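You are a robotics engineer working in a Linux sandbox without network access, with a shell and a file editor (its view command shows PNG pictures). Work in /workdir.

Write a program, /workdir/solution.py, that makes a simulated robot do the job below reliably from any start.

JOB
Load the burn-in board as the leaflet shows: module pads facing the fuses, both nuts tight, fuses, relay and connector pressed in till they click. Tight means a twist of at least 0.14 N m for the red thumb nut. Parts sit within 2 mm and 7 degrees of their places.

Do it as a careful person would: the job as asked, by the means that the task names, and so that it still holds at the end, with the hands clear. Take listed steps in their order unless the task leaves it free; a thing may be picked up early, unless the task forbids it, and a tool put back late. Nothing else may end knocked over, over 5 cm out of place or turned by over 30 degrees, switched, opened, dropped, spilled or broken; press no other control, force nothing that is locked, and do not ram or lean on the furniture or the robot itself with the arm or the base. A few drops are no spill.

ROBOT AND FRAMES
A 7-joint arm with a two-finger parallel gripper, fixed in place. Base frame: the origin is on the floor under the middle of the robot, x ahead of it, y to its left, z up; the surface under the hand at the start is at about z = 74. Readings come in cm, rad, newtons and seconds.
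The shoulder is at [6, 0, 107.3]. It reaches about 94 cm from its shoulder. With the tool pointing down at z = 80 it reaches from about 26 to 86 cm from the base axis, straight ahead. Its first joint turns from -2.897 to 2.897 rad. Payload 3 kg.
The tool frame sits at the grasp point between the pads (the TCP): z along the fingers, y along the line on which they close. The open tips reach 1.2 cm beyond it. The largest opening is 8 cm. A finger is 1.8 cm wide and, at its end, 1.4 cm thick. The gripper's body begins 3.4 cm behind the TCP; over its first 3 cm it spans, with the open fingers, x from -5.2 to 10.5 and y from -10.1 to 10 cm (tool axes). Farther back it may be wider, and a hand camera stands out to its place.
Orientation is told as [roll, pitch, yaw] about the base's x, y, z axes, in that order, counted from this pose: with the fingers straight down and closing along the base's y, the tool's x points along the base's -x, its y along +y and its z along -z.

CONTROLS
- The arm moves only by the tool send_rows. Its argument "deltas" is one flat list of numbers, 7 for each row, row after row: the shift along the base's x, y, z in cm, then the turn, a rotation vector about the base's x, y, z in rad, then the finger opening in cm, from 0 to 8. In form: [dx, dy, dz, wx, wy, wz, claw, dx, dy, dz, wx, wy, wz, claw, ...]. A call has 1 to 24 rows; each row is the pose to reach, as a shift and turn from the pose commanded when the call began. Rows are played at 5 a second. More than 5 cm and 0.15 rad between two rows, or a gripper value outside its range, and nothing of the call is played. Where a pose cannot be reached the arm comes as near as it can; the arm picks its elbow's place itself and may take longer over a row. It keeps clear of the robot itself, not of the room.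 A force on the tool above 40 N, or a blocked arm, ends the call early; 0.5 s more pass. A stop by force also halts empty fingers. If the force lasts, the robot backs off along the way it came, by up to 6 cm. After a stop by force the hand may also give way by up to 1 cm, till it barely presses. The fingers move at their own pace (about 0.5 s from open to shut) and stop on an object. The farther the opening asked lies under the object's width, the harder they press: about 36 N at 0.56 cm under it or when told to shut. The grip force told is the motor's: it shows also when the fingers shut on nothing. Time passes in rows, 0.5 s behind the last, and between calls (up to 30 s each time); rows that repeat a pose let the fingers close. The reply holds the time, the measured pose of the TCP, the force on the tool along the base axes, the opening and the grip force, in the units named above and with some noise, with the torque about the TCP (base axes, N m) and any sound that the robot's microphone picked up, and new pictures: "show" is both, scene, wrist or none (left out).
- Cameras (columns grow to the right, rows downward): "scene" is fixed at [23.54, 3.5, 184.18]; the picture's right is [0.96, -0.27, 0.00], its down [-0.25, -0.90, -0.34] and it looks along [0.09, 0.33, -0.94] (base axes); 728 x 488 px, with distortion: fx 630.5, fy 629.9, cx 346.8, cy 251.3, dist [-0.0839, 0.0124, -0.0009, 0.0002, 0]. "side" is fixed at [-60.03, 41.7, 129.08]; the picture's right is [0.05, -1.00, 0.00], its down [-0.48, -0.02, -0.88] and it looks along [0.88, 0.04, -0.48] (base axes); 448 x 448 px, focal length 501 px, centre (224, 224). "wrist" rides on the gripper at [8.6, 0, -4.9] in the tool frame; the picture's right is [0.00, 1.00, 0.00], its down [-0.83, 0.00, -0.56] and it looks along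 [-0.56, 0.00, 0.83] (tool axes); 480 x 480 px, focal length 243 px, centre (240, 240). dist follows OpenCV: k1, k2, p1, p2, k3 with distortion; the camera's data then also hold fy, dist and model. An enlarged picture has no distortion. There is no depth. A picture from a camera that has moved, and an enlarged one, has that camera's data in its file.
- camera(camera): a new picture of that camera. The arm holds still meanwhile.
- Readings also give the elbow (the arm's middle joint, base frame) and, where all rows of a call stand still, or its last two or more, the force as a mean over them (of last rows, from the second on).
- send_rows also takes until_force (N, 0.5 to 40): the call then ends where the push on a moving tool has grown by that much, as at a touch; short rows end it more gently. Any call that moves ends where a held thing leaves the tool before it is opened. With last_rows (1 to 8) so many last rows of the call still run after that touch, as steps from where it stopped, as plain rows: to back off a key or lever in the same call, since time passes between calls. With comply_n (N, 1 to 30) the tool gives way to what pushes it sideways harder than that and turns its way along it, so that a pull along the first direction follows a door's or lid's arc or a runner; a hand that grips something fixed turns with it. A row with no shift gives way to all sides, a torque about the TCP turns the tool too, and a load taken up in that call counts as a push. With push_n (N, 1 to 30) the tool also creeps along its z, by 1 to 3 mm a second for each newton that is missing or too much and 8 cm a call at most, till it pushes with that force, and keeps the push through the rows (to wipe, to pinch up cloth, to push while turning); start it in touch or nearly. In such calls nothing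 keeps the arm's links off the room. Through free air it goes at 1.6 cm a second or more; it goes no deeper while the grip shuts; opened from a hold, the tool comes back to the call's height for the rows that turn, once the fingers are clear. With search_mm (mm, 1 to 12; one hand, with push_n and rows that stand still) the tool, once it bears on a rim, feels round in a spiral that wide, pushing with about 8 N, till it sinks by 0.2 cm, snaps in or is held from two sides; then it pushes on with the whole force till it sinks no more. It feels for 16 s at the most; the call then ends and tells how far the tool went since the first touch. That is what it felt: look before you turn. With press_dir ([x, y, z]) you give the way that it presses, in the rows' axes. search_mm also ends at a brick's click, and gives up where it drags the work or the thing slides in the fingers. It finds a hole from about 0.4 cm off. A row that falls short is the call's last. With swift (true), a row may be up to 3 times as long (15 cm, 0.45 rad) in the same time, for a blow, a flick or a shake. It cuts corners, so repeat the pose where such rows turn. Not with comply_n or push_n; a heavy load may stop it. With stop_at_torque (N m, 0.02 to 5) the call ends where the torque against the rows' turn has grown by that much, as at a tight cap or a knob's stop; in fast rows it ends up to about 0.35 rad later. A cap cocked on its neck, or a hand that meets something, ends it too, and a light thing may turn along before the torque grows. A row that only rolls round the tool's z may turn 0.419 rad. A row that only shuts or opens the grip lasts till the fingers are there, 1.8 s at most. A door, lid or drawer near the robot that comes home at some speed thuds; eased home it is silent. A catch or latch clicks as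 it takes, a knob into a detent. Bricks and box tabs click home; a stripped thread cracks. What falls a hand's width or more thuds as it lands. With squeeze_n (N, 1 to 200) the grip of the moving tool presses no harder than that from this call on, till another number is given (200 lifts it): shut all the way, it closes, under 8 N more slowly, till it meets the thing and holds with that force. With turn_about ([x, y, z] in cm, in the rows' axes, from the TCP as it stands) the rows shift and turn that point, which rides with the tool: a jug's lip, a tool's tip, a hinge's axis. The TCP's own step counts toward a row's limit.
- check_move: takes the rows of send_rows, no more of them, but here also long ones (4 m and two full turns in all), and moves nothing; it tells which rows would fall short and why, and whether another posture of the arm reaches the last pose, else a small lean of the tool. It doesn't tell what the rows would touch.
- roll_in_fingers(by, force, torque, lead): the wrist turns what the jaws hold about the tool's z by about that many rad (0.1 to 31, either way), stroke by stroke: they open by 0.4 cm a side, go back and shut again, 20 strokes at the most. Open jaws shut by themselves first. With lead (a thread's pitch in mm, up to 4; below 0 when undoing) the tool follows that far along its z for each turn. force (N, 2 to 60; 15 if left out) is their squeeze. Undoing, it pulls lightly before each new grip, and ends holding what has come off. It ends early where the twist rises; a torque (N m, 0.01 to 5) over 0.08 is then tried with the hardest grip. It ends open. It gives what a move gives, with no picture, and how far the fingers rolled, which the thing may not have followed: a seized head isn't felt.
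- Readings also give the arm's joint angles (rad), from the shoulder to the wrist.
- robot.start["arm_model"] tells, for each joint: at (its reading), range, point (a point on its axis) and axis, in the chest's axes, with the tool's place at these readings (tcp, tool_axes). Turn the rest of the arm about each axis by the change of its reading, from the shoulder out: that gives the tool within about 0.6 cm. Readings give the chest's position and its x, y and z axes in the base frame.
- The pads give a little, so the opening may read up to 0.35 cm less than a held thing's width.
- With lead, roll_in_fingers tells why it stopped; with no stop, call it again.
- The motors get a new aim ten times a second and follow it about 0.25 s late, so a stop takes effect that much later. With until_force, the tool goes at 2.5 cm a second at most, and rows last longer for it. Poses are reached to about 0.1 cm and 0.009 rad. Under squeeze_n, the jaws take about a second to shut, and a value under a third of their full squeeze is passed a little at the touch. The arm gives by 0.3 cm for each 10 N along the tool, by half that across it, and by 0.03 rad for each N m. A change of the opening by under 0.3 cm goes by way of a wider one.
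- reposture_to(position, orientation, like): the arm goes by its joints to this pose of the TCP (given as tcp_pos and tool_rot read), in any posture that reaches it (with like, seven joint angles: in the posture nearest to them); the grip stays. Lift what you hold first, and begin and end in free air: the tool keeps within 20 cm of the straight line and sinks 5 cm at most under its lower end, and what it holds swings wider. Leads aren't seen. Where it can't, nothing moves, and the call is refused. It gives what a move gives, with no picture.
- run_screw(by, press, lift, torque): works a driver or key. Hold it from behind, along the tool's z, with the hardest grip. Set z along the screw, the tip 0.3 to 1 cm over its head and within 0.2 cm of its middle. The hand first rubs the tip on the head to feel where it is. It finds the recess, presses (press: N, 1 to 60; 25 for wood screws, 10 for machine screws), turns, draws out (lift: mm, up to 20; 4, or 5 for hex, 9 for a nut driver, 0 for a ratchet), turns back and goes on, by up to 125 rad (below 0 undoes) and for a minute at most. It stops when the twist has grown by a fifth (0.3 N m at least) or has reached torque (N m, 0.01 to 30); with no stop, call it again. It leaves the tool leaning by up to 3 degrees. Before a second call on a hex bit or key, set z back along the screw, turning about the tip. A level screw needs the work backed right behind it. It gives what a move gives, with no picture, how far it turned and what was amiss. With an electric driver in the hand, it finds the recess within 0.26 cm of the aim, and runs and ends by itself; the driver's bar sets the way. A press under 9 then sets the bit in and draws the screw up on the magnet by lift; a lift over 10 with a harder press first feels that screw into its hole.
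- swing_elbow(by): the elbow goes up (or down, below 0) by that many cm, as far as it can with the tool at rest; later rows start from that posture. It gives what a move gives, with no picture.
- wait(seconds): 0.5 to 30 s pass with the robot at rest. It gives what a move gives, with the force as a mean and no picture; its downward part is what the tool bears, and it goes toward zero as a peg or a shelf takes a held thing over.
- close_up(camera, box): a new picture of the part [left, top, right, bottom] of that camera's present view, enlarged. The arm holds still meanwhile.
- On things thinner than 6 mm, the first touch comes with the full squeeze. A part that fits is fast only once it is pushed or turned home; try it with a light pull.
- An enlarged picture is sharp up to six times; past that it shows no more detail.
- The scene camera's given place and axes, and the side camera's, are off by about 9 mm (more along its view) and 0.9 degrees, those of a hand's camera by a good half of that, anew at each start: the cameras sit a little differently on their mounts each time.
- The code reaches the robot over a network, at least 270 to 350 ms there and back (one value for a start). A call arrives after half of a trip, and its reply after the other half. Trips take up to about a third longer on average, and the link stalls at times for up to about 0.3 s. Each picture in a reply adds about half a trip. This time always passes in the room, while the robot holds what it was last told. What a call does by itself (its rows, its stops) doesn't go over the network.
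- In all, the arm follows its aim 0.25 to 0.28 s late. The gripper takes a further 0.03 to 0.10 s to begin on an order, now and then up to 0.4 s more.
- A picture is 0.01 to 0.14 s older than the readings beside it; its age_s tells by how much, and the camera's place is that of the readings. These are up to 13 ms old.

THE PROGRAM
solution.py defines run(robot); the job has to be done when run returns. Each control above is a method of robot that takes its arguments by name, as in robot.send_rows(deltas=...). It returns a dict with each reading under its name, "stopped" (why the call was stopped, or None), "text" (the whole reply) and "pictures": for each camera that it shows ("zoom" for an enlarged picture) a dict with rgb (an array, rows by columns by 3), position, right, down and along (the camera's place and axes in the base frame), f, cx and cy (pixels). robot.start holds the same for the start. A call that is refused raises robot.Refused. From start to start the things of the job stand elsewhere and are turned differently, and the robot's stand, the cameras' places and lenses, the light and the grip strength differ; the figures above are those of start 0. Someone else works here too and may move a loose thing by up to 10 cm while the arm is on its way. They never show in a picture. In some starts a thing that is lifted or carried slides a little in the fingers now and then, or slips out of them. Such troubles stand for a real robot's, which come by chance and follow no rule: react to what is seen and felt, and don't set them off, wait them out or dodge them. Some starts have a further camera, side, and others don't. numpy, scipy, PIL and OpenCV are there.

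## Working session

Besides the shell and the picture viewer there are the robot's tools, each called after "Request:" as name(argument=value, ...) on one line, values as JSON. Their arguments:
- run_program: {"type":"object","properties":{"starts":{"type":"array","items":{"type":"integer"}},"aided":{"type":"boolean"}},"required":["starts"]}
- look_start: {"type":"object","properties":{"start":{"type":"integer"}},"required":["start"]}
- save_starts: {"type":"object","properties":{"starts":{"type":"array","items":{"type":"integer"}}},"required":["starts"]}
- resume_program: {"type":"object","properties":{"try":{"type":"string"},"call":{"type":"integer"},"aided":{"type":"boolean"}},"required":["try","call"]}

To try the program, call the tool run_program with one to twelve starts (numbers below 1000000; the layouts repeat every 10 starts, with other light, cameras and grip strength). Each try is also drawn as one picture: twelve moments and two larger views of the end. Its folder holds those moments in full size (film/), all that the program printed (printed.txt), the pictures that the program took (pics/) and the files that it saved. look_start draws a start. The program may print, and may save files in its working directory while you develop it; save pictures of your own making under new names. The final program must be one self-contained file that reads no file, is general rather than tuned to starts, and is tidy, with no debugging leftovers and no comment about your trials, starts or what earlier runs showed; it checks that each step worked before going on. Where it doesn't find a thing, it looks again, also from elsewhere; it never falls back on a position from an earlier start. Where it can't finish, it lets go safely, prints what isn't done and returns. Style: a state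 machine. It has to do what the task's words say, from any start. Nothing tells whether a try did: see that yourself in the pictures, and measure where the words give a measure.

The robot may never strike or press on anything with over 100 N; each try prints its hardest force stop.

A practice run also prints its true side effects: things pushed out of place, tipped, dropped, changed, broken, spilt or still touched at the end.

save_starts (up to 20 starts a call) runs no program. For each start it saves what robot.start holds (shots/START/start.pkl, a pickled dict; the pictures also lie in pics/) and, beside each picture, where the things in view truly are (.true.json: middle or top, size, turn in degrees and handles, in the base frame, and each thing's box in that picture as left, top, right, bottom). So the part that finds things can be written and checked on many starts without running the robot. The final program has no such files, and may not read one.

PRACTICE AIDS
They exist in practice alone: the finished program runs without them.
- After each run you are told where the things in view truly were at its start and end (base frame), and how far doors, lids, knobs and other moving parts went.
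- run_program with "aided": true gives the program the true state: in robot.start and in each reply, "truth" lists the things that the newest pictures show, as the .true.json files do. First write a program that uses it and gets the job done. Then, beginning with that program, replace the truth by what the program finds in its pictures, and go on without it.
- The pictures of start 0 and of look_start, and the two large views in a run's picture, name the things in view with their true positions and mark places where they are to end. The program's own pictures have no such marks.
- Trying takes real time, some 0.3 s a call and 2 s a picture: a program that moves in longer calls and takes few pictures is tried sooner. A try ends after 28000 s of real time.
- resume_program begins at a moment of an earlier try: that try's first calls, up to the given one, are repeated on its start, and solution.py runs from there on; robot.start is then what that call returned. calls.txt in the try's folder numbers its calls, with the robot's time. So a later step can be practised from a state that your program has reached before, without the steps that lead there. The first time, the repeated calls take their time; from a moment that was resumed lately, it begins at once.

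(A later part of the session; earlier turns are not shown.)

```bash
cd /workdir; cat src/35_world* src/40_arm*
```

```text
# --------------------------------------------------------------------------------------- world

TABLE_COLOUR = np.array([128, 143, 150])


def white_balance(view, board):
    """The gains that give the table before and behind the board its usual colour."""
    spots = np.array([(x, y, -BOARD_HEIGHT) for x in range(-12, 13) for y in (-16, -14, -12, 11, 13)])
    return TABLE_COLOUR / np.maximum(np.median(view.sample(view.project(board @ spots)[None])[0], axis=0), 30)


class Terrain:
    """How high the things stand over each spot of the table."""

    CELL = 0.1
    CORNER, SIZE = np.array([-75, -35]), np.array([1500, 800])

    def __init__(self, table, things, heights=None):
        self.table = table
        self.heights = np.zeros(self.SIZE, np.float32) if heights is None else heights.copy()
        self.widened = {}
        for shape, pose in things:
            self._add(shape, table.inv @ pose)

    def _cells(self, points):
        return np.clip(np.round((points[..., :2] - self.CORNER) / self.CELL).astype(int), 0, self.SIZE - 1)

    def _add(self, shape, pose):
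        for index, corners in enumerate(shape.corners):
            cells = self._cells(pose @ corners)
            (x0, y0), (x1, y1) = cells.min(0), cells.max(0) + 1
            spots = np.moveaxis(np.mgrid[x0:x1, y0:y1], 0, -1) * self.CELL + self.CORNER
            origins = pose.inv @ np.concatenate([spots, np.full((*spots.shape[:2], 1), 100)], -1)
            patch = self.heights[x0:x1, y0:y1]
            np.maximum(patch, 100 - shape.entry(index, origins, -pose.rot[2]), out=patch)

    def heights_within(self, margin):
        if margin not in self.widened:
            size = 2 * round(margin / self.CELL) + 1
            around = cv2.getStructuringElement(cv2.MORPH_ELLIPSE if margin < 1 else cv2.MORPH_RECT, (size, size))
            self.widened[margin] = cv2.dilate(self.heights, around)
        return self.widened[margin]

    def intrusion(self, points, margin):
        """How far the points would have to rise to lie over all that is within margin of them."""
        local = self.table.inv @ points
        return float((self.heights_within(margin)[tuple(self._cells(local).T)] - local[:, 2]).max())

    def floor(self, point):
        """The point on the surface that a small part would rest on there."""
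        x, y = self._cells(self.table.inv @ point)
        patch = self.heights[max(x - 8, 0):x + 9, max(y - 8, 0):y + 9]
        return np.r_[point[:2], self.table.pos[2] + np.median(patch)]


class Part:
    """One of the parts: where it is, whether it is set in, and how often it has given trouble."""

    def __init__(self, kind, pose):
        self.kind, self.pose = kind, pose
        self.installed, self.troubles = False, 0

    @property
    def middle(self):
        return self.pose @ self.kind.shape.middle


class World:
    """All that is known to be on the table."""

    def __init__(self, board):
        self.board = self.laid_board = board
        self.table = board.raised(-BOARD_HEIGHT)
        self.fixtures = {shape: board @ usual for shape, _, usual in FIXTURES}
        self.clutter, self.parts, self.refuted = [], [], []
        self.ground = self.lay_ground()

    def lay_ground(self):
        self.laid_board = self.board
        installed = [(part.kind.shape, part.pose) for part in self.parts if part.installed]
        return Terrain(self.table, [(BOARD, self.board), *self.fixtures.items(), *installed])

    def install(self, part):
        part.installed = True
        self.ground = self.lay_ground()

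    def things(self, but=None):
        parts = [(part.kind.shape, part.pose) for part in self.parts if part is not but]
        return [(BOARD, self.board), *self.fixtures.items(), *parts]

    def terrain(self, but=None):
        parts = [(part.kind.shape, part.pose) for part in self.loose() if part is not but]
        return Terrain(self.table, parts + self.clutter, self.ground.heights)

    def loose(self, kind=None):
        return [part for part in self.parts if not part.installed and kind in (None, part.kind)]

    def on_board(self, part):
        return BOARD.distance((self.board.inv @ part.middle * (1, 1, 0))[None])[0] < 0.3

    def missing(self, kind):
        return kind.count - sum(part.kind is kind for part in self.parts)

    def move_board(self, board):
        """Take a new pose for the board, and for all that is set into it."""
        for part in self.parts:
            if part.installed:
                part.pose = board @ self.board.inv @ part.pose
        self.board = board
        if np.abs(self.laid_board.step_to(board) * (1, 1, 1, 10, 10, 10)).max() > 0.08:
            self.ground = self.lay_ground()

    def track_board(self, view, start=None):
        """Follow the board, which slides a little as it is worked on; tells whether it was seen."""
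        start = start or self.board
        covers = [part for part in self.parts if part.installed and part.kind is PLATE]
        others = [(part.kind.shape, start @ self.board.inv @ part.pose if part.installed else part.pose)
                  for part in self.parts if part not in covers]
        shape = COVERED_BOARD if covers else BOARD
        board, share = fit([view], shape, start, SLIDING, (0.5, 0.3, 0.15, 0.1, 0.07), others, (1, 1, 0.01))
        if share > 0.5:
            self.move_board(board)
        return share > 0.5

    def find_board(self, view):
        """Place the board anew from a picture of all of it; tells whether it was seen."""
        guesses = [self.board.nudged(np.r_[0, 0, 0, 0, 0, yaw]) for yaw in np.arange(-30, 31, 3) * DEG]
        return self.track_board(view) or self.track_board(view, search(view, BOARD, guesses, 12)[0][1])

    def drop_absent(self, view):
        """Forget the modules that a view of the open board does not show in their sockets."""
        if not any(part.installed and part.kind is PLATE for part in self.parts):
            for part in [part for part in self.parts if part.installed and part.kind is MODULE]:
                if fit([view], MODULE.shape, part.pose, SLIDING, (0.15, 0.1), self.things(but=part), 0.03)[1] < 0.22:
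                    self.parts.remove(part)

    def find_fixtures(self, views):
        """Place the trays and the leaflet; tells whether all were seen."""
        shares = []
        for shape, mark, usual in FIXTURES:
            guesses = [(self.board @ usual).nudged(np.r_[0, 0, 0, 0, 0, yaw]) for yaw in np.arange(-24, 25, 2) * DEG]
            starts = [self.fixtures[shape], *(search(view, mark, guesses, 14)[0][1] for view in views if view.wide)]
            fits = [fit(views, shape, start, SLIDING, (2, 1, 0.5, 0.25, 0.12)) for start in starts]
            self.fixtures[shape], share = max(fits, key=lambda result: result[1])
            shares.append(share)
        self.ground = self.lay_ground()
        return min(shares) > 0.3

    def unexplained(self, view, colours):
        """For each colour the patches of it in a view that none of the known things accounts for."""
        middle = view.at_height(view.size / 2, self.table.pos[2] + 1)
        scale = view.scale(middle)
        plan = Plan(view, middle, min(0.7 * view.size[0] / scale, 60), min(scale, 10), self.things())
        return {colour: blobs(plan, colour) for colour in colours}

    def best_poses(self, kind, rests, view, point, slack, count, known):
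        """The few best (score, pose) of a part resting near a point, each in another rest or yaw."""
        floor = self.ground.floor(point)
        step = min(15 * DEG, 0.7 / kind.shape.radius)
        guesses = [kind.resting(turn(EZ * yaw) @ rest, floor) for rest in rests for yaw in kind.yaws(rest, step)]
        best = []
        for score, pose in search(view, kind.shape, guesses, slack, known):
            if all(kind.difference(pose, other)[1] > 0.5 for _, other in best):
                best.append((score, pose))
                if len(best) == count:
                    break
        return best

    def put_down(self, kind, pose):
        """The pose moved up or down onto the surface under it."""
        return kind.resting(pose.rot, self.ground.floor(pose @ kind.shape.middle))

    def sightings(self, view, kinds, rests, freedom):
        """(merit, part) for each way to explain a patch of colour in a view as a missing part."""
        kinds = [kind for kind in kinds if self.missing(kind) and view.wide == (kind is PLATE)]
        patches = self.unexplained(view, {cue for kind in kinds for cue in kind.cues}) if kinds else {}
        known = self.things()
        for kind in kinds:
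            radius, tried = kind.shape.radius, []
            for patch in (patch for cue in kind.cues for patch in patches[cue]):
                if not (radius ** 2 / 20 < patch.area < 8 * radius ** 2 and view.shows(view.project(patch.middle), 15)
                        and (self.table.inv @ patch.middle)[1] > TABLE_FRONT
                        and all(np.linalg.norm(patch.middle - other) > 0.6 * radius for other in tried)):
                    continue
                tried.append(patch.middle)
                poses = self.best_poses(kind, kind.rests[:rests], view, patch.middle, 0.8 + 0.5 * radius, 3, known)
                for score, pose in poses:
                    if score > max(0.5 * kind.contrast, 0.8 * poses[0][0]):
                        pose, share = fit([view], kind.shape, self.put_down(kind, pose), freedom,
                                          (0.5, 0.25, 0.12), known)
                        part = Part(kind, pose)
                        doubt = sum(old.kind is kind and self.overlap(part, old) for old in self.refuted)
                        yield min(score / kind.contrast, 1) * share * 0.75 ** doubt, part

    def find_parts(self, views):
        """Add the missing parts that the views show: first those that plainly rest as usual."""
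        for kinds, rests, freedom, least in (([PLATE], 1, FREE, 0.3), (KINDS, 1, SLIDING, 0.62), (KINDS, None, SLIDING, 0.5),
                                             ([MODULE], 1, SLIDING, 0.35), (KINDS, None, ROCKING, 0.35)):
            found = [sighting for view in views for sighting in self.sightings(view, kinds, rests, freedom)]
            for merit, part in sorted(found, key=lambda sighting: -sighting[0]):
                if merit > least and self.missing(part.kind) and not any(self.overlap(part, old) for old in self.parts):
                    if part.kind is PLATE:
                        part.pose = fit(views, PLATE.shape, part.pose, FREE, (1, 0.5, 0.25, 0.12), self.things())[0]
                    self.parts.append(part)

    def locate(self, part, views):
        """Place a part exactly from close views in two directions; tells whether it is there."""
        kind, others = part.kind, self.things(but=part)
        rests = kind.rests[:1 if kind is PLATE else None]
        starts = [self.put_down(kind, pose) for _, pose in self.best_poses(kind, rests, views[0], part.middle, 2.5, 4, others)]
        pose, share = fit_from_many(views, kind.shape, (part.pose, *starts), others)
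        rests_there = -1.0 < self.terrain(but=part).intrusion(pose @ kind.points, 0.3) < 1.5
        if share < (0.45 if rests_there else 0.7):
            return False
        pose = kind.squared(pose, self.board.rot[:, 0])
        ups = [(same.rot.T @ rest[2]) for rest in kind.rests for same in kind.symmetries]
        up = pose.rot @ max(ups, key=lambda up: up @ pose.rot[2])
        resting = self.put_down(kind, pose.swung(align(up, EZ), pose @ kind.shape.middle))
        shift, angle = kind.difference(pose, resting)
        if shift < 0.12 and angle * kind.shape.radius < 0.12:
            pose = fit(views, kind.shape, resting, SLIDING, (0.12, 0.07), others)[0]
        part.pose = kind.squared(pose, self.board.rot[:, 0])
        return True

    def locate_in_hand(self, part, view, guesses, spread):
        """Place a held part exactly, from the best of some guesses; tells whether it was seen.

        `spread` is how far off a guess may be along the tool's axes and about them.
        """
        shape, others, axes = part.kind.shape, self.things(but=part), view.tool.rot.T
        fits = []
        for guess in guesses:
            shifts = np.c_[axes, np.zeros((3, 3))]
            turns = np.c_[np.cross(axes, guess.pos - guess @ shape.middle), axes]
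            pose, share = fit([view], shape, guess, np.r_[shifts, turns], (0.25, 0.15, 0.1, 0.06), others, spread)
            off = np.r_[axes @ (pose @ shape.middle - guess @ shape.middle), axes @ guess.step_to(pose)[3:]]
            strain = np.sum((off / spread) ** 2)
            fits.append((share - 0.02 * strain, pose))
        merit, pose = max(fits, key=lambda result: result[0])
        if merit > 0.3:
            part.pose = pose
        return merit > 0.3

    def fit_on_axis(self, part, view, start):
        """The (pose, share) of a part that may sit higher or lower in its slot, and a little to one side."""
        freedom = np.array([FREE[2], np.r_[view.tool.rot[:, 1], 0, 0, 0]])
        return fit([view], part.kind.shape, start, freedom, (0.5, 0.3, 0.15, 0.07), self.things(but=part))

    @staticmethod
    def overlap(a, b):
        if np.linalg.norm(a.middle - b.middle) > a.kind.shape.radius + b.kind.shape.radius:
            return False
        a, b = sorted((a, b), key=lambda part: part.kind.shape.radius)
        return np.mean(b.kind.shape.distance(b.pose.inv @ a.pose @ a.kind.points) < 0.15) > 0.2

    def find_clutter(self, views):
        """Keep the fingers off whatever else is brightly coloured, such as leads."""
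        self.clutter = []
        for view in (view for view in views if not view.wide):
            for patches in self.unexplained(view, PAINTS).values():
                for patch in (patch for patch in patches if patch.area > 1.5):
                    shape = Shape(box("", 0, 0, *(patch.size + 0.6), -1, 0.3))
                    self.clutter.append((shape, flat_pose(*patch.middle, patch.yaw)))


# ----------------------------------------------------------------------------------------- arm

TOOL_DOWN, DOWNWARD = np.diag([-1.0, 1.0, -1.0]), [0, 0, -1]
CAMERA = Pose((8.6, 0, -4.96), np.array([(0, 1, 0), (-0.8268, 0, -0.5625), (-0.5625, 0, 0.8268)]).T)
CAMERA_FOCAL, CAMERA_SIZE = 242.6, 480
ROW_SHIFT, ROW_TURN, ROW_ROLL, ROWS_A_CALL = 4.5, 0.14, 0.41, 20
TWIST_MIDDLE = 0.785  # the middle of the last joint's range, as a yaw counted from the arm's own heading


def tool_rotation(yaw, lean=(0, 0, 0)):
    return turn(lean) @ turn(EZ * yaw) @ TOOL_DOWN


def lean_and_yaw(rot):
    lean = align(-EZ, rot[:, 2])
    return turn_vector(lean), heading((lean.T @ rot @ TOOL_DOWN)[:, 0])


def nearest_turn(angle, near):
    return near + (angle - near + np.pi) % (2 * np.pi) - np.pi


class Waypoint(namedtuple("Waypoint", "pos lean yaw")):
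    """A tool pose whose yaw keeps count of whole turns, so that the last joint stays in its range."""

    def at_least(self, z):
        return self._replace(pos=np.r_[self.pos[:2], max(self.pos[2], z)])


def rows_through(waypoints):
    """Poses a row apart along straight lines between waypoints, with a pause at each."""
    poses = []
    for start, end in zip(waypoints, waypoints[1:]):
        shift, lean, yaw = (b - a for a, b in zip(start, end))
        count = int(np.ceil(max(np.linalg.norm(shift) / ROW_SHIFT, (np.linalg.norm(lean) + abs(yaw)) / ROW_TURN) - 1e-3))
        poses += [Pose(start.pos + shift * t, tool_rotation(start.yaw + yaw * t, start.lean + lean * t))
                  for t in np.minimum(np.arange(1, count + 2) / max(count, 1), 1)] if count else []
    return poses


class Kinematics:
    """The arm's joints, to tell beforehand whether and how a pose can be reached."""

    def __init__(self, start):
        model = start["arm_model"]
        chest = Pose(start["chest position"], np.array(start["chest axes"]).T)
        self.zero, self.limits = np.array(model["at"]), np.array(model["range"])
        self.points, self.axes = chest @ model["point"], unit(np.array(model["axis"]) @ chest.rot.T)
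        self.tool = chest @ Pose(model["tcp"], np.array(model["tool_axes"]).T)
        self.shoulder = self.points[0]

    def forward(self, joints):
        """The tool's pose, and a point on and the direction of each joint's axis."""
        moved, points, axes = Pose(), [], []
        for angle, point, axis in zip(joints - self.zero, self.points, self.axes):
            points.append(moved @ point)
            axes.append(moved.rot @ axis)
            rot = turn(axis * angle)
            moved = moved @ Pose(point - rot @ point, rot)
        return moved @ self.tool, np.array(points), np.array(axes)

    def azimuth(self, point):
        return heading(point - self.shoulder)

    def distance(self, point):
        return float(np.linalg.norm((point - self.shoulder)[:2]))

    def solve(self, pose):
        """Joint angles for a pose, clear of the limits and in the arm's usual posture; or None."""
        azimuth = self.azimuth(pose.pos - 20 * pose.rot[:, 2])
        twist = nearest_turn(lean_and_yaw(pose.rot)[1] - azimuth, TWIST_MIDDLE)
        low, high = self.limits[:, 0] + 0.1, self.limits[:, 1] - 0.1
        low[[2, 4]], high[[2, 4]] = (-0.6, -1.4), (0.6, 1.4)
        joints = np.clip([azimuth, 0.5, 0, 2.0, 0, 0.6, -twist], low, high)
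        weight = np.array([1, 1, 1, 30, 30, 30])
        for _ in range(25):
            tool, points, axes = self.forward(joints)
            error = tool.step_to(pose) * weight
            if np.linalg.norm(error) < 0.05:
                return joints
            ease = np.array([1, 1, 0.3, 1, 1, 1, 1]) * np.where((joints <= low) | (joints >= high), 0.05, 1)
            slopes = np.c_[np.cross(axes, tool.pos - points), axes].T * weight[:, None] * ease
            step = ease * (slopes.T @ np.linalg.solve(slopes @ slopes.T + 2 * np.eye(6), error))
            joints = np.clip(joints + step / max(1, np.abs(step).max() / 0.4), low, high)
        return None


class Arm:
    """Moves and pictures, in absolute poses."""

    def __init__(self, robot):
        self.robot = robot
        self.reading = robot.start
        self.kinematics = Kinematics(robot.start)
        self.mount, self.gain = Pose(), 1.0
        self.bias, self.biases = np.zeros(3), []
        self.aim = self.pose
        self.opening = min(self.width, 8.0)
        self.snapped = False  # whether a catch has been heard to take

    @property
    def pose(self):
        rot = Rotation.from_euler("xyz", self.reading["tool_rot"]).as_matrix()
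        return Pose(self.reading["tcp_pos"] + self.bias, rot @ TOOL_DOWN)

    @property
    def joints(self):
        return np.array(self.reading["joint angles"])

    @property
    def width(self):
        return self.reading["width"]

    @property
    def force(self):
        return np.array(self.reading.get("mean force", self.reading["ft_force"]))

    @property
    def twist(self):
        return self.reading["ft_torque"][2]

    def call(self, control, **arguments):
        """Run a control that leaves the tool at a place of its own choosing."""
        self.reading = getattr(self.robot, control)(**arguments)
        self.aim = self.pose
        self.snapped |= any(sound in str(self.reading.get("heard")) for sound in ("snap", "click"))
        return self.reading

    def play(self, poses, **options):
        """Send poses as rows; gives the reason for a stop, or None."""
        while poses:
            rows, poses = poses[:ROWS_A_CALL], poses[ROWS_A_CALL:]
            deltas = [float(value) for pose in rows for value in (*self.aim.step_to(pose), self.opening)]
            stopped = self.call("send_rows", deltas=deltas, **options)["stopped"]
            if stopped and "left the tool" in stopped and self.opening > 0:
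                # The part was let go on purpose, so the move goes on from the nearest row.
                gaps = [np.linalg.norm(self.aim.step_to(pose) * (1, 1, 1, 30, 30, 30)) for pose in rows]
                poses = rows[np.argmin(gaps):] + poses
            elif stopped:
                return stopped
            elif "push_n" not in options:
                self.aim = rows[-1]
        return None

    def line(self, goal, pace=ROW_SHIFT, **options):
        """Go straight from the commanded pose to a goal, by `pace` cm a row."""
        step = self.aim.step_to(goal)
        count = int(max(np.linalg.norm(step[:3]) / pace, np.linalg.norm(step[3:]) / ROW_TURN)) + 1
        return self.play([self.aim.nudged(step * row / count) for row in range(1, count + 1)], **options)

    def shift(self, height, pace=ROW_SHIFT, **options):
        return self.line(self.aim.raised(height), pace, **options)

    def through(self, waypoints):
        """Go through free air by way of waypoints."""
        stopped = self.play(rows_through(waypoints))
        lag = self.aim.step_to(self.pose)
        self.aim = self.aim.nudged(lag * (0.3 if np.linalg.norm(lag[:3]) < 1 else 1))
        return stopped

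    def waypoint(self, pose, joints):
        """A pose as a waypoint, with the yaw on the turn that these joint angles give it."""
        lean, yaw = lean_and_yaw(pose.rot)
        return Waypoint(pose.pos, lean, nearest_turn(yaw, self.kinematics.azimuth(pose.pos) - joints[6]))

    def reposture(self):
        """Take the usual posture, if the arm finds a way to it; gives the reason for a stop, or None."""
        joints, reading = self.kinematics.solve(self.pose), self.reading
        if joints is not None:
            with suppress(self.robot.Refused):
                return self.call("reposture_to", position=list(reading["tcp_pos"]), orientation=list(reading["tool_rot"]),
                                 like=joints.tolist())["stopped"]
        return None

    def settle(self, goal, tolerance, tries=4):
        """Work off the joints' stiction until the tool stands over the goal."""
        for _ in range(tries):
            error = self.pose.step_to(goal)
            twisted = np.linalg.norm(error[3:]) > 0.009
            if np.linalg.norm(error[:2]) < tolerance and abs(error[2]) < 3 * tolerance and not twisted:
                break
            self.play([self.aim.nudged(error * np.repeat([0.7, 0.7 * twisted], 3))])

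    def roll(self, angle, opening, shift=None, pace=ROW_ROLL, **options):
        """Shift, set the fingers and then turn the tool about the vertical; gives the reason for a stop, or None."""
        rows = [] if shift is None else [(*shift, 0, 0, 0, self.opening)]
        shift = np.zeros(3) if shift is None else shift
        rows += [(*shift, 0, 0, yaw, opening) for yaw in np.linspace(0, angle, int(abs(angle) / pace) + 2)]
        start, self.opening = self.aim, opening
        if not self.call("send_rows", deltas=[float(value) for row in rows for value in row], **options)["stopped"]:
            self.aim = start.nudged(np.array(rows[-1][:6]))
        return self.reading["stopped"]

    def grip(self, opening, **options):
        self.opening = float(np.clip(opening, 0, 8))
        return self.play([self.aim], **options)

    def bear_down(self, force, **options):
        """Push straight down with a force for a while."""
        return self.play([self.aim] * 5, push_n=force, press_dir=DOWNWARD, **options)

    def look(self, point=None, half=None):
        """A picture from the hand, enlarged to show `half` cm to each side of a point."""
        if point is None:
            picture = self.robot.camera(camera="wrist")["pictures"]["wrist"]
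        else:
            local = (self.pose @ CAMERA @ self.mount).inv @ point
            scale = CAMERA_FOCAL / max(local[2], 3.0)
            size = np.clip(half * scale, CAMERA_SIZE / 12, CAMERA_SIZE / 2)
            middle = np.clip(CAMERA_SIZE / 2 + local[:2] * scale, size, CAMERA_SIZE - size)
            corners = [float(value) for value in (*(middle - size), *(middle + size))]
            picture = self.robot.close_up(camera="wrist", box=corners)["pictures"]["zoom"]
        view = View(picture, self.mount, self.gain)
        view.tool = view.told @ CAMERA.inv
        view.blockers = [(fingers(self.width), view.tool)]
        # The tool's reading is a little off from the camera's, by which all things are placed.
        self.biases.append(view.tool.pos - self.reading["tcp_pos"])
        self.bias = np.median(self.biases, axis=0)
        return view
```

```bash
cd /workdir; cat src/45_plan*
```

```text
# ------------------------------------------------------------------------------------ planning

PLAY = 0.7  # how much wider than a part the fingers open
MAX_LEAN = 62 * DEG
STAGING_MIDDLE, STAGING_HALF = (0, -3), (48, 14)  # the part of the table to lay things down on
HAND = np.concatenate([
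    Shape(box("", 0, 0, 4.0, 20.4, -5.0, -3.4), box("", 0, 0, 6.4, 20.6, -10, -5.0), box("", -4.4, 0, 2.4, 7, -8.4, -4.5),
          box("", 6, 0, 7, 3, -10, -8), rod("", 0, 0, 10, -26, -10)).surface(1.0),
    CAMERA @ Shape(box("", 0, 0.58, 2.5, 2.75, -3.6, -0.9)).surface(0.7)])
WRIST = unit(Shape(box("", 0, 0, 2, 2, -1, 1)).surface(0.5)) * 7

# Ways to bear on a hold: the room kept round the fingers, their shift along the tool's x, and a cost.
STANCES = [(margin, shift, extra + 0.6 * abs(shift))
           for margin, extra in ((0.35, 0), (0.15, 1)) for shift in (0, 0.3, -0.3, 0.6, -0.6, 0.9, -0.9)]

# The tool's pose in the part's frame, what it bears on, and where the part is to go.
Move = namedtuple("Move", "grasp hold target cost")


@lru_cache(maxsize=None)
def finger_points(*widths):
    return np.concatenate([fingers(width).surface(0.3) for width in widths])


@lru_cache(maxsize=32)
def approaches(holds):
    """All the pairs of a hold and a tool orientation, in the part's frame, that closes on it."""
    pairs = [(hold, turn(hold.axis * angle) @ np.c_[hold.across, closing, np.cross(hold.across, closing)])
             for hold in holds for closing in (hold.axis, -hold.axis) for angle in np.arange(0, 360, 3) * DEG]
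    return [hold for hold, _ in pairs], np.array([rot for _, rot in pairs])


def weakness(hold, grasp):
    """A cost for the pads bearing on too little of the part."""
    cover = hold.cover(grasp)
    if hold.strip:
        return np.inf if cover < 0.55 else 0
    return np.inf if cover * hold.area < 0.08 else max(0.35 / (cover * hold.area) - 0.5, 0)


class Planner:
    """Chooses grasps, viewpoints and routes that the arm reaches and that touch nothing."""

    def __init__(self, kinematics, terrain):
        self.kinematics, self.terrain = kinematics, terrain
        self.solved = {}

    def joints(self, tool):
        """The joint angles that reach a tool pose with the wrist clear of everything, or None."""
        key = (*np.round(tool.pos / 1.5), *np.round(tool.rot[:, 1:].ravel() * 30))
        if key not in self.solved:
            joints = self.kinematics.solve(tool)
            if joints is not None and self.terrain.intrusion(WRIST + self.kinematics.forward(joints)[1][4], 2) > 0:
                joints = None
            self.solved[key] = joints
        return self.solved[key]

    def reaches(self, tool):
        """Whether the arm can come straight down to a pose."""
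        return all(self.joints(tool.raised(height)) is not None for height in (0, 4.5, 9))

    def headroom(self, tool, margin, cargo=()):
        """How far the hand, at any opening, and what it carries stay over the things below."""
        points = np.concatenate([HAND, finger_points(0, 3, 6, 8)[::3], np.reshape(cargo, (-1, 3))])
        return -self.terrain.intrusion(tool @ points, margin)

    def vantage(self, point, poses):
        """The first of some poses that is free and in reach, swung about a point as far as needed."""
        axis = unit(np.cross(point - self.kinematics.shoulder, EZ)) * np.sign(self.kinematics.distance(point) - 45)
        for yaw in (0, 0.7, -0.7, 1.5, -1.5, 2.3, -2.3, np.pi):
            for lean in (0, 10, 20, 30, 42):
                for pose in poses:
                    pose = pose.swung(turn(axis * lean * DEG) @ turn(EZ * yaw), point)
                    if self.headroom(pose, 0.8) > 1.5 and self.joints(pose) is not None:
                        return pose
        return None

    def backed_off(self, kind, hold, grasp, pose, margin):
        """A grasp drawn up along the pads till the hand is clear with the part at a pose."""
        tool = pose @ grasp
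        lift = max(self.terrain.intrusion(tool @ finger_points(hold.width, hold.width + PLAY), margin) + kind.clearance,
                   self.terrain.intrusion(tool @ HAND, 0.8) + 0.4, 0)
        up = pose.rot[2] - grasp.rot[:, 1] * (pose.rot[2] @ grasp.rot[:, 1])
        return grasp.shifted(up * lift / (up @ up))

    def options(self, holds, pose, targets, facing, max_lean):
        """(cost, approach, target, stance) numbers for a move, cheapest first, before any check for room."""
        holds, rots = approaches(holds)
        ups = np.array([target.rot[2] for target, _ in targets])
        homeward = np.array([unit((self.kinematics.shoulder - target.pos) * (1, 1, 0)) @ target.rot for target, _ in targets])
        pick = np.arccos(np.clip(-rots[:, :, 2] @ pose.rot[2], -1, 1))[:, None]
        place = np.arccos(np.clip(-rots[:, :, 2] @ ups.T, -1, 1))
        costs = (np.array([hold.cost for hold in holds]) + 0.15 * (1 - rots[:, :, 0] @ (facing @ pose.rot)))[:, None]
        costs = costs + pick + 1.3 * place + 0.1 * (1 - rots[:, :, 0] @ homeward.T) + [cost for _, cost in targets]
        costs[(pick > MAX_LEAN) | (place > max_lean)] = np.inf
        costs = costs[..., None] + [stance[2] for stance in STANCES]
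        order = np.flatnonzero(np.isfinite(costs))
        order = order[np.argsort(costs.flat[order])]
        return zip(costs.flat[order], *np.unravel_index(order, costs.shape))

    def plan(self, kind, holds, pose, targets, facing, max_lean=MAX_LEAN, sway=0.0):
        """The best move of a part to one of some (pose, cost) targets, or None.

        `facing` is the direction in which the tool's x had best point at the pick.
        """
        options = self.options(holds, pose, targets, facing, max_lean)
        holds, rots = approaches(holds)
        best, picks = None, {}
        for cost, approach, number, stance in options:
            limit = best.cost - 0.05 if best else np.inf
            if cost >= limit:
                break
            hold, target = holds[approach], targets[number][0]
            if (approach, stance) not in picks:
                picks[approach, stance] = self.pick(kind, hold, rots[approach], pose, *STANCES[stance][:2])
            grasp, weak = picks[approach, stance]
            if cost + weak >= limit:
                continue
            pointing = (target @ grasp).rot[:, 2]
            ease = np.clip(angle_between(pointing, -EZ) - 30 * DEG, 0, sway)
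            if ease:
                target = kind.swayed(target, turn(unit(np.cross(pointing, -EZ)) * ease))
            grasp = self.backed_off(kind, hold, grasp, target, 0.15)
            cost += weakness(hold, grasp)
            if cost < limit and self.reaches(target @ grasp):
                if self.backed_off(kind, hold, grasp, pose, 0.15).step_to(grasp)[:3] @ pose.rot[2] > -0.02:
                    best = Move(grasp, hold, target, cost)
        return best

    def pick(self, kind, hold, rot, pose, margin, shift):
        """The deepest grasp from one direction on a part where it lies, and a cost for its weakness."""
        grasp = self.backed_off(kind, hold, Pose(hold.aim + rot @ (shift, 0, PAD / 2 - TIP), rot), pose, margin)
        weak = weakness(hold, grasp)
        return grasp, weak if weak < np.inf and self.reaches(pose @ grasp) else np.inf

    def pinching(self, kind, pose, seat):
        """The move that takes a flat fuse by its top end, to be set in once it is swung upright; or None."""
        grasp = min((same @ PINCH for same in kind.symmetries), key=lambda grasp: (pose @ grasp).rot[2, 2])
        tool, hold = pose @ grasp, kind.holds[0]
        if angle_between(tool.rot[:, 2], -EZ) > 0.2 or not self.reaches(tool):
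            return None
        if np.linalg.norm(self.backed_off(kind, hold, grasp, pose, 0.2).pos - grasp.pos) > 0.08:
            return None
        swung = align(grasp.rot[:, 2], -EZ) @ grasp.rot
        return Move(grasp, hold, min((seat @ same for same in kind.symmetries),
                                     key=lambda target: target.rot @ swung[:, 0] @ seat.rot[:, 1]), 0)

    def spots(self):
        """A few places on the table, roomy and in easy reach, to lay a part down on."""
        table, step = self.terrain.table, 5
        room = cv2.distanceTransform(np.uint8(self.terrain.heights < 0.05), cv2.DIST_L2, 3)[::step, ::step]
        flat = np.moveaxis(np.indices(room.shape), 0, -1) * step * Terrain.CELL + Terrain.CORNER
        points = table @ np.dstack([flat, np.zeros(room.shape)])
        reach = np.linalg.norm((points - self.kinematics.shoulder)[..., :2], axis=-1)
        merit = np.minimum(room * Terrain.CELL, 5.5) - 0.08 * np.abs(reach - 50) - 0.01 * np.abs(flat[..., 0])
        merit[(np.abs(flat - STAGING_MIDDLE) > STAGING_HALF).any(-1) | (room * Terrain.CELL < 3)] = -np.inf
        spots = []
        while len(spots) < 3 and merit.max() > -np.inf:
            best = np.unravel_index(merit.argmax(), merit.shape)
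            spots.append(points[best])
            merit[np.linalg.norm(flat - flat[best], axis=-1) < 12] = -np.inf
        return spots

    def staging(self, kind, pose, facing):
        """A move that rests a part as usual in the open, or else lays it so that this can follow."""
        table, spots = self.terrain.table, self.spots()
        holds = kind.holds + kind.spare_holds + (() if kind.round else kind.rough_holds(pose))
        for rest in kind.rests[:1] + sorted(kind.rests[1:], key=tilt):
            for spot in spots:
                # A lying part is best taken with its top away from the robot, and a fuse the other way round.
                top = unit((spot - self.kinematics.shoulder) * (1, 1, 0)) * (-1 if kind in FUSES.values() else 1)
                staged = [kind.resting(table.rot @ turn(EZ * yaw) @ rest, spot) for yaw in kind.yaws(rest, 30 * DEG)]
                targets = [(place @ same, (1 - place.rot[:, 2] @ top) * (1 if kind in FUSES.values() else 3))
                           for place in staged for same in kind.symmetries]
                move = self.plan(kind, holds, pose, targets, facing, sway=kind.sway)
                if move:
                    return move
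        return None

    def route(self, start, goal, cargo):
        """Waypoints between two: up as far as needed, across clear of the leaflet and the arm's base, and down."""
        table, shoulder, found = self.terrain.table, self.kinematics.shoulder, []
        middle = Waypoint(*((a + b) / 2 for a, b in zip(start, goal)))
        depth = (table.inv @ middle.pos)[1]
        least = min(40, np.linalg.norm(start.pos - goal.pos))
        for shift in {0, np.clip(depth + 2, 0, 12), np.clip(depth + 12, 0, 25)}:
            via = middle.pos - shift * table.rot[:, 1]
            via += unit((via - shoulder) * (1, 1, 0)) * max(least - self.kinematics.distance(via), 0)
            path = [start, goal] if np.allclose(via, middle.pos) else [start, middle._replace(pos=via), goal]
            needed = [(pose.pos[2], 1.2 - self.headroom(pose, 2, cargo)) for pose in rows_through(path)]
            cruise = max((z + lift for z, lift in needed if lift > 0), default=0)
            path = [start, *(point.at_least(cruise) for point in path), goal]
            found.append((len(rows_through(path)), shift, path))
        return min(found)[2]
```

```bash
cd /workdir; sed -n 1,320p src/50_job*
```

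```text
# ----------------------------------------------------------------------------------------- job

# Stations for the hand camera: its place in the board's frame, and the hand's yaw, pitch and roll.
OVERVIEW = ((0, -13, 43), 0, 0.2, 0)
CALIBRATION = [((0, 0, 30), 0, 0.55, 0), ((-14, -3, 24), -1.4, 0, 0), ((-16, -14, 28), 0, 0, 0),
               ((0, -10, 26), 0, 0, -0.5), ((0, -9, 17), 0, 0, 0), ((0, -10, 26), 0, 0, 0.5),
               ((16, -14, 28), 0, 0, 0), ((14, -3, 24), 1.4, 0, 0)]
# Where a part is to lie in the tool's frame for the first and for the second of its close-ups.
CLOSE_UPS = [[(7, 0, 11), (4, 7, 11), (4, -7, 11)], [(0, 0, 6), (0, 0, 10)]]
PLATE_WEIGHT = 2.2
# How far a held part is likely to be off, along and about the tool's axes: as a rule, and after a swing.
HELD_SPREAD = np.array([0.08, 0.08, 0.06, 0.005, 0.025, 0.005])
SWUNG_SPREAD = np.array([0.2, 0.06, 0.2, 0.005, 0.15, 0.005])
NUT_LEAD = 0.1 / (2 * np.pi)  # cm for each rad
NUT_GRIP, NUT_OPENING = 1.55, 3.0  # the TCP's height over a nut's foot, and the opening that clears the nut
STROKE_START = -3.4  # the last joint's angle before a stroke on a nut
QUICK_STROKE, SLOW_STROKE = (5.3, ROW_ROLL), (1.5, 0.07)  # the longest turn in one grip, and its turn a row
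NUT_STEP = 0.025  # rad between two readings of the twist
WIGGLE = 0.33  # rad
PRESS_FORCES = (12, 22, 30)
LIGHT_PINCH, FULL_SQUEEZE = 3, 200
TRIES_A_STEP = 10


class Setback(Exception):
    """Something has not worked; the job goes on by freeing the hand and looking again."""


class Job:
    """The state machine: each state is a method that acts and returns the next state."""

    def __init__(self, robot):
        self.arm = Arm(robot)
        self.world = self.planner = None
        self.done = {}  # the parts that are set in, by the slot's name
        self.slot = self.part = self.move = self.seat = None
        self.held = None  # the pose, in the tool's frame, of the part in the hand
        self.taken_at = self.taken_width = None  # the tool's pose and opening when it closed on that part
        self.onward = None  # the state that follows the pick
        self.tries = self.surveys = 0

    def run(self, state):
        while state:
            try:
                state = state()
            except (Setback, self.arm.robot.Refused, ArithmeticError, LookupError, ValueError, cv2.error) as setback:
                print(f"{self.slot.name if self.slot else 'setting up'}: {setback}")
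                self.tries += 1
                state = None if state == self.finish else self.recover if self.tries < 2 * TRIES_A_STEP else self.finish

    # ---- getting about

    def replan(self, but=None):
        self.planner = Planner(self.arm.kinematics, self.world.terrain(but))

    @property
    def holding(self):
        return self.held is not None and self.arm.width > 0.6 * self.taken_width

    def check(self, stopped):
        """Make sure that a move has run to its end, with the part still in the hand."""
        if self.held is not None and not self.holding:
            raise Setback("the part has slipped out of the fingers")
        if stopped:
            raise Setback(stopped)

    def travel(self, goal):
        """Take the tool through free air to a pose."""
        arm, joints = self.arm, self.planner.joints(goal)
        if joints is None:
            raise Setback("out of reach")
        cargo = () if self.held is None else self.held @ self.part.kind.points
        for _ in range(3):
            self.mend_posture()
            start, end = arm.waypoint(arm.aim, arm.joints), arm.waypoint(goal, joints)
            self.check(arm.through(self.planner.route(start, end, cargo)))
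            if np.abs(arm.pose.step_to(goal) * (1, 1, 1, 15, 15, 15)).max() < 1.2:
                return
        raise Setback("the arm fell short")

    def mend_posture(self):
        """Bring the elbow back up once it has drifted to one side; by the joints only high over the table."""
        arm = self.arm
        if arm.joints[1] > 0.35 and abs(arm.joints[2]) > 0.6:
            self.check(arm.call("swing_elbow", by=20)["stopped"])
        if abs(arm.joints[2]) > 0.9:
            self.check(arm.shift(max(10 - self.planner.headroom(arm.pose, 8), 0)))
            self.check(arm.reposture())

    def view_from(self, point, poses):
        pose = self.planner.vantage(point, poses)
        if pose is None:
            raise Setback("no place to look from")
        if self.held is None:
            self.arm.opening = 8.0
        self.travel(pose)

    def come_down(self, goal, height):
        """Line the open fingers up at a height over a pose, and lower them to it by feel."""
        arm, above = self.arm, goal.raised(height)
        self.check(arm.line(above, 1.0))
        arm.settle(above, 0.08)
        if not arm.shift(goal.pos[2] + 0.3 - arm.pose.pos[2], 0.5, until_force=4):
            arm.shift(goal.pos[2] - arm.pose.pos[2] - 0.05, 0.2, until_force=3)
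        if arm.pose.pos[2] - goal.pos[2] > 0.25:
            raise Setback("the fingers came down on something")

    def go_to_station(self, eye, yaw, pitch, roll, subject=(0, 0, 0)):
        board = self.world.board
        rot = tool_rotation(heading(board.rot[:, 1]) + yaw) @ turn((roll, pitch, 0))
        self.view_from(board @ subject, [Pose(board @ eye - rot @ CAMERA.pos, rot)])

    # ---- states: finding things

    def find_board(self):
        """Find the board roughly, in the scene picture or else by looking round from the hand."""
        score, board = spot_board(View(self.arm.robot.camera(camera="scene")["pictures"]["scene"]))
        guesses = [board] if score > 0.2 else []
        guesses += [flat_pose(6 + 50 * np.cos(azimuth), 50 * np.sin(azimuth), TABLE_GUESS + 8, azimuth - np.pi / 2)
                    for azimuth in (0, 0.8, -0.8, 1.6, -1.6)]
        for guess in guesses:
            self.world = World(guess)
            self.replan()
            self.go_to_station(*OVERVIEW)
            view = self.arm.look()
            score, board = spot_board(view)
            if score > 0.3:
                self.world = World(board)
                self.arm.gain = self.arm.gain * white_balance(view, board)
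                return self.calibrate
        raise Setback("the board is not in sight")

    def calibrate(self):
        """Work out how the hand camera sits, from views of the board."""
        self.replan()
        views = []
        for station in CALIBRATION:
            self.go_to_station(*station)
            views.append(self.arm.look(self.world.board.pos, 16))
        result = calibrate(views, self.world.board)
        if result is None:
            raise Setback("the camera could not be calibrated")
        self.arm.mount, self.world = result[0], World(result[1])
        return self.survey

    def survey(self):
        """Look over the whole table, each time from other places, and find all that is loose."""
        world, arm, round_ = self.world, self.arm, self.surveys
        self.surveys += 1
        self.replan()
        self.go_to_station(*OVERVIEW)
        views = [arm.look()]
        if not world.find_board(views[0]):
            raise Setback("the board is not where it was")
        if self.done:
            views.append(arm.look(world.board.pos, 15))
            world.drop_absent(views[-1])
            self.done = {name: part for name, part in self.done.items() if part in world.parts}
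        for x in (-28, 28):
            aside = (0, 9, -9)[round_ % 3]
            self.go_to_station((x + aside, -7, 45 - abs(aside)), aside * 0.04, 0.25, 0, (x, 0, 0))
            views.append(arm.look())
            views += [arm.look(world.board @ (x + dx, y, -1), 18) for dx in (-14, 14) for y in (-12, 13)]
        if not world.find_fixtures(views):
            raise Setback("a tray or the leaflet is not in sight")
        world.parts = [part for part in world.parts if part.installed]
        world.find_parts(views)
        world.find_clutter(views)
        return self.choose

    def look_nearby(self):
        """Look for a part round the place where it was last seen."""
        place = self.world.ground.floor(self.part.middle)
        if self.part in self.world.parts:
            self.world.parts.remove(self.part)
        self.replan()
        rot = tool_rotation(self.arm.kinematics.azimuth(place))
        self.view_from(place, [Pose(place - rot @ (0, 0, 28), rot)])
        self.world.find_parts([self.arm.look(), self.arm.look(place, 14)])
        return self.survey if self.world.missing(self.part.kind) else self.choose

    # ---- states: one part after the other

    def target(self):
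        """The pose that the part is to have in its slot."""
        seat = self.world.board @ self.slot.pose
        if self.slot.kind is HOOD:
            module = self.done[self.slot.name.replace("hood", "module")]
            seat = Pose(np.r_[(module.pose @ (LENS, 0, 2))[:2], seat.pos[2]], seat.rot)
        return seat

    def plan(self, part, staging):
        """The best move for a part into the slot, or else, if allowed, to a better place."""
        self.replan(but=part)
        kind, facing = part.kind, self.arm.aim.rot[:, 0]
        targets = [(self.target() @ same, 0) for same in kind.symmetries]
        move, self.onward = self.planner.plan(kind, kind.holds, part.pose, targets, facing, kind.max_lean), self.carry
        if not move and kind in FUSES.values():
            move, self.onward = self.planner.pinching(kind, part.pose, self.target()), self.swing_upright
        if not move and staging:
            move, self.onward = self.planner.staging(kind, part.pose, facing), self.lay_down
        return move

    def choose(self):
        """Take the leaflet's next step, and the part that is easiest to get for it."""
        slot = next((slot for slot in STEPS if slot.name not in self.done), None)
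        self.part = self.seat = None
        if slot is not self.slot:
            self.slot, self.tries, self.arm.snapped = slot, 0, False
        if slot is None or self.tries >= TRIES_A_STEP:
            return self.finish
        if isinstance(slot, Twist):
            return self.reach_nut
        choices = []
        parts = self.world.loose(slot.kind)
        for part in [part for part in parts if self.world.on_board(part) and part.troubles < 3] or parts:
            move = self.plan(part, staging=False)
            choices.append(((move.cost if move else 10) + 3 * part.troubles, len(choices), part, move))
            if choices[-1][0] < 0.5:
                break
        if not choices:
            self.tries += 1
            return self.survey
        self.part, self.move = min(choices)[2:]
        return self.inspect

    def inspect(self):
        """Place the part exactly from two close-ups, and plan its move."""
        part, arm = self.part, self.arm
        yaw = lean_and_yaw((part.pose @ self.move.grasp).rot)[1] if self.move else arm.kinematics.azimuth(part.middle)
        rot, radius = tool_rotation(yaw), part.kind.shape.radius
        self.replan()
        views = []
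        for offsets in CLOSE_UPS:
            self.view_from(part.middle, [Pose(part.middle - rot @ (offset + EZ * (radius - 1.5)), rot) for offset in offsets])
            views.append(arm.look(part.middle, radius + 2))
        if not self.world.locate(part, views):
            self.world.refuted.append(part)
            raise Setback("the part is not where it was seen")
        self.move = self.plan(part, staging=True)
        if not self.move:
            raise Setback("no room to take the part")
        self.seat = None if self.onward == self.lay_down else self.world.board.inv @ self.move.target
        return self.pick

    def pick(self):
        """Come down round the part, close on it and lift it."""
        arm, part, hold = self.arm, self.part, self.move.hold
        goal = part.pose @ self.move.grasp
        height = (part.pose @ part.kind.points)[:, 2].max() + 0.8 - (goal @ finger_points(hold.width))[:, 2].min()
        self.replan()
        arm.opening = hold.width + PLAY
        self.travel(goal.raised(height + 1.5))
        self.come_down(goal, height)
        self.replan(but=part)
        self.close_on_part()
        self.check(arm.shift(2.0, 0.7))
        return self.work_loose if self.overloaded() else self.onward

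    def close_on_part(self):
        """Shut the fingers, which draws the part to their middle."""
        arm, hold = self.arm, self.move.hold
        arm.grip(0)
        if not -hold.give < arm.width - hold.width < 0.25:
            raise Setback(f"the fingers closed to {arm.width:.2f} cm, not on the part")
        self.taken_at, self.taken_width = arm.pose, arm.width
        held = arm.pose.inv @ self.part.pose
        held = held.swung(align(held.rot @ hold.axis, EY * np.sign(held.rot[1] @ hold.axis)), held @ hold.centre)
        self.held = held.shifted(-EY * (held @ hold.centre)[1])

    def overloaded(self):
        """Whether more than the part hangs on the fingers."""
        arm, weight = self.arm, EZ * PLATE_WEIGHT * (self.part.kind is PLATE)
        if np.linalg.norm(arm.force + weight) < 1.4:
            return False
        arm.call("wait", seconds=0.5)
        return np.linalg.norm(arm.force + weight) > 1.2

    def work_loose(self):
        """Free a part that has caught on its tray: wiggle it, push it down, and lift it off to lay it in the open."""
        arm, part = self.arm, self.part
        wiggle = WIGGLE if part.kind.round else WIGGLE / 10
        arm.line(self.taken_at, 0.5, until_force=8)
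        for attempt in range(9):
            if attempt % 3:
                arm.bear_down(18)
                arm.bear_down(1)
            else:
                for way in (1, 1, -1, -1, -1, -1, 1, 1):
                    arm.line(arm.aim.nudged(FREE[5] * way * wiggle), push_n=5, press_dir=DOWNWARD)
            self.check(arm.shift(0.7, 0.3))
            if not self.overloaded():
                self.check(arm.shift(2.0, 0.7))
                self.move = self.move._replace(target=part.kind.resting(part.pose.rot, self.planner.spots()[0]))
                return self.lay_down
            arm.shift(-1, 0.3, until_force=6)
        self.let_go()
        raise Setback("the part is caught on something")

    def lay_down(self):
        """Lay the part down at a better place."""
        self.travel((self.move.target @ self.held.inv).raised(2.5))
        self.set_down(self.move.target @ self.held.inv)
        self.tries += 0.5
        return self.choose

    def look_in_hand(self, guesses=None, spread=HELD_SPREAD):
        """See how the part sits in the fingers, where it may have slid down; gives the picture."""
        arm, part = self.arm, self.part
        down = unit(EZ - arm.pose.rot[2])
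        guesses = guesses or [self.held.shifted(down * slide) for slide in (0, 0.3, 0.6, 0.9)]
        view = arm.look(arm.pose @ self.held @ part.kind.shape.middle, max(part.kind.shape.radius + 1, 5.5))
        part.pose = view.tool @ self.held
        if not self.world.locate_in_hand(part, view, [view.tool @ guess for guess in guesses], spread):
            raise Setback("the part does not sit well in the fingers")
        self.held = view.tool.inv @ part.pose
        return view
```

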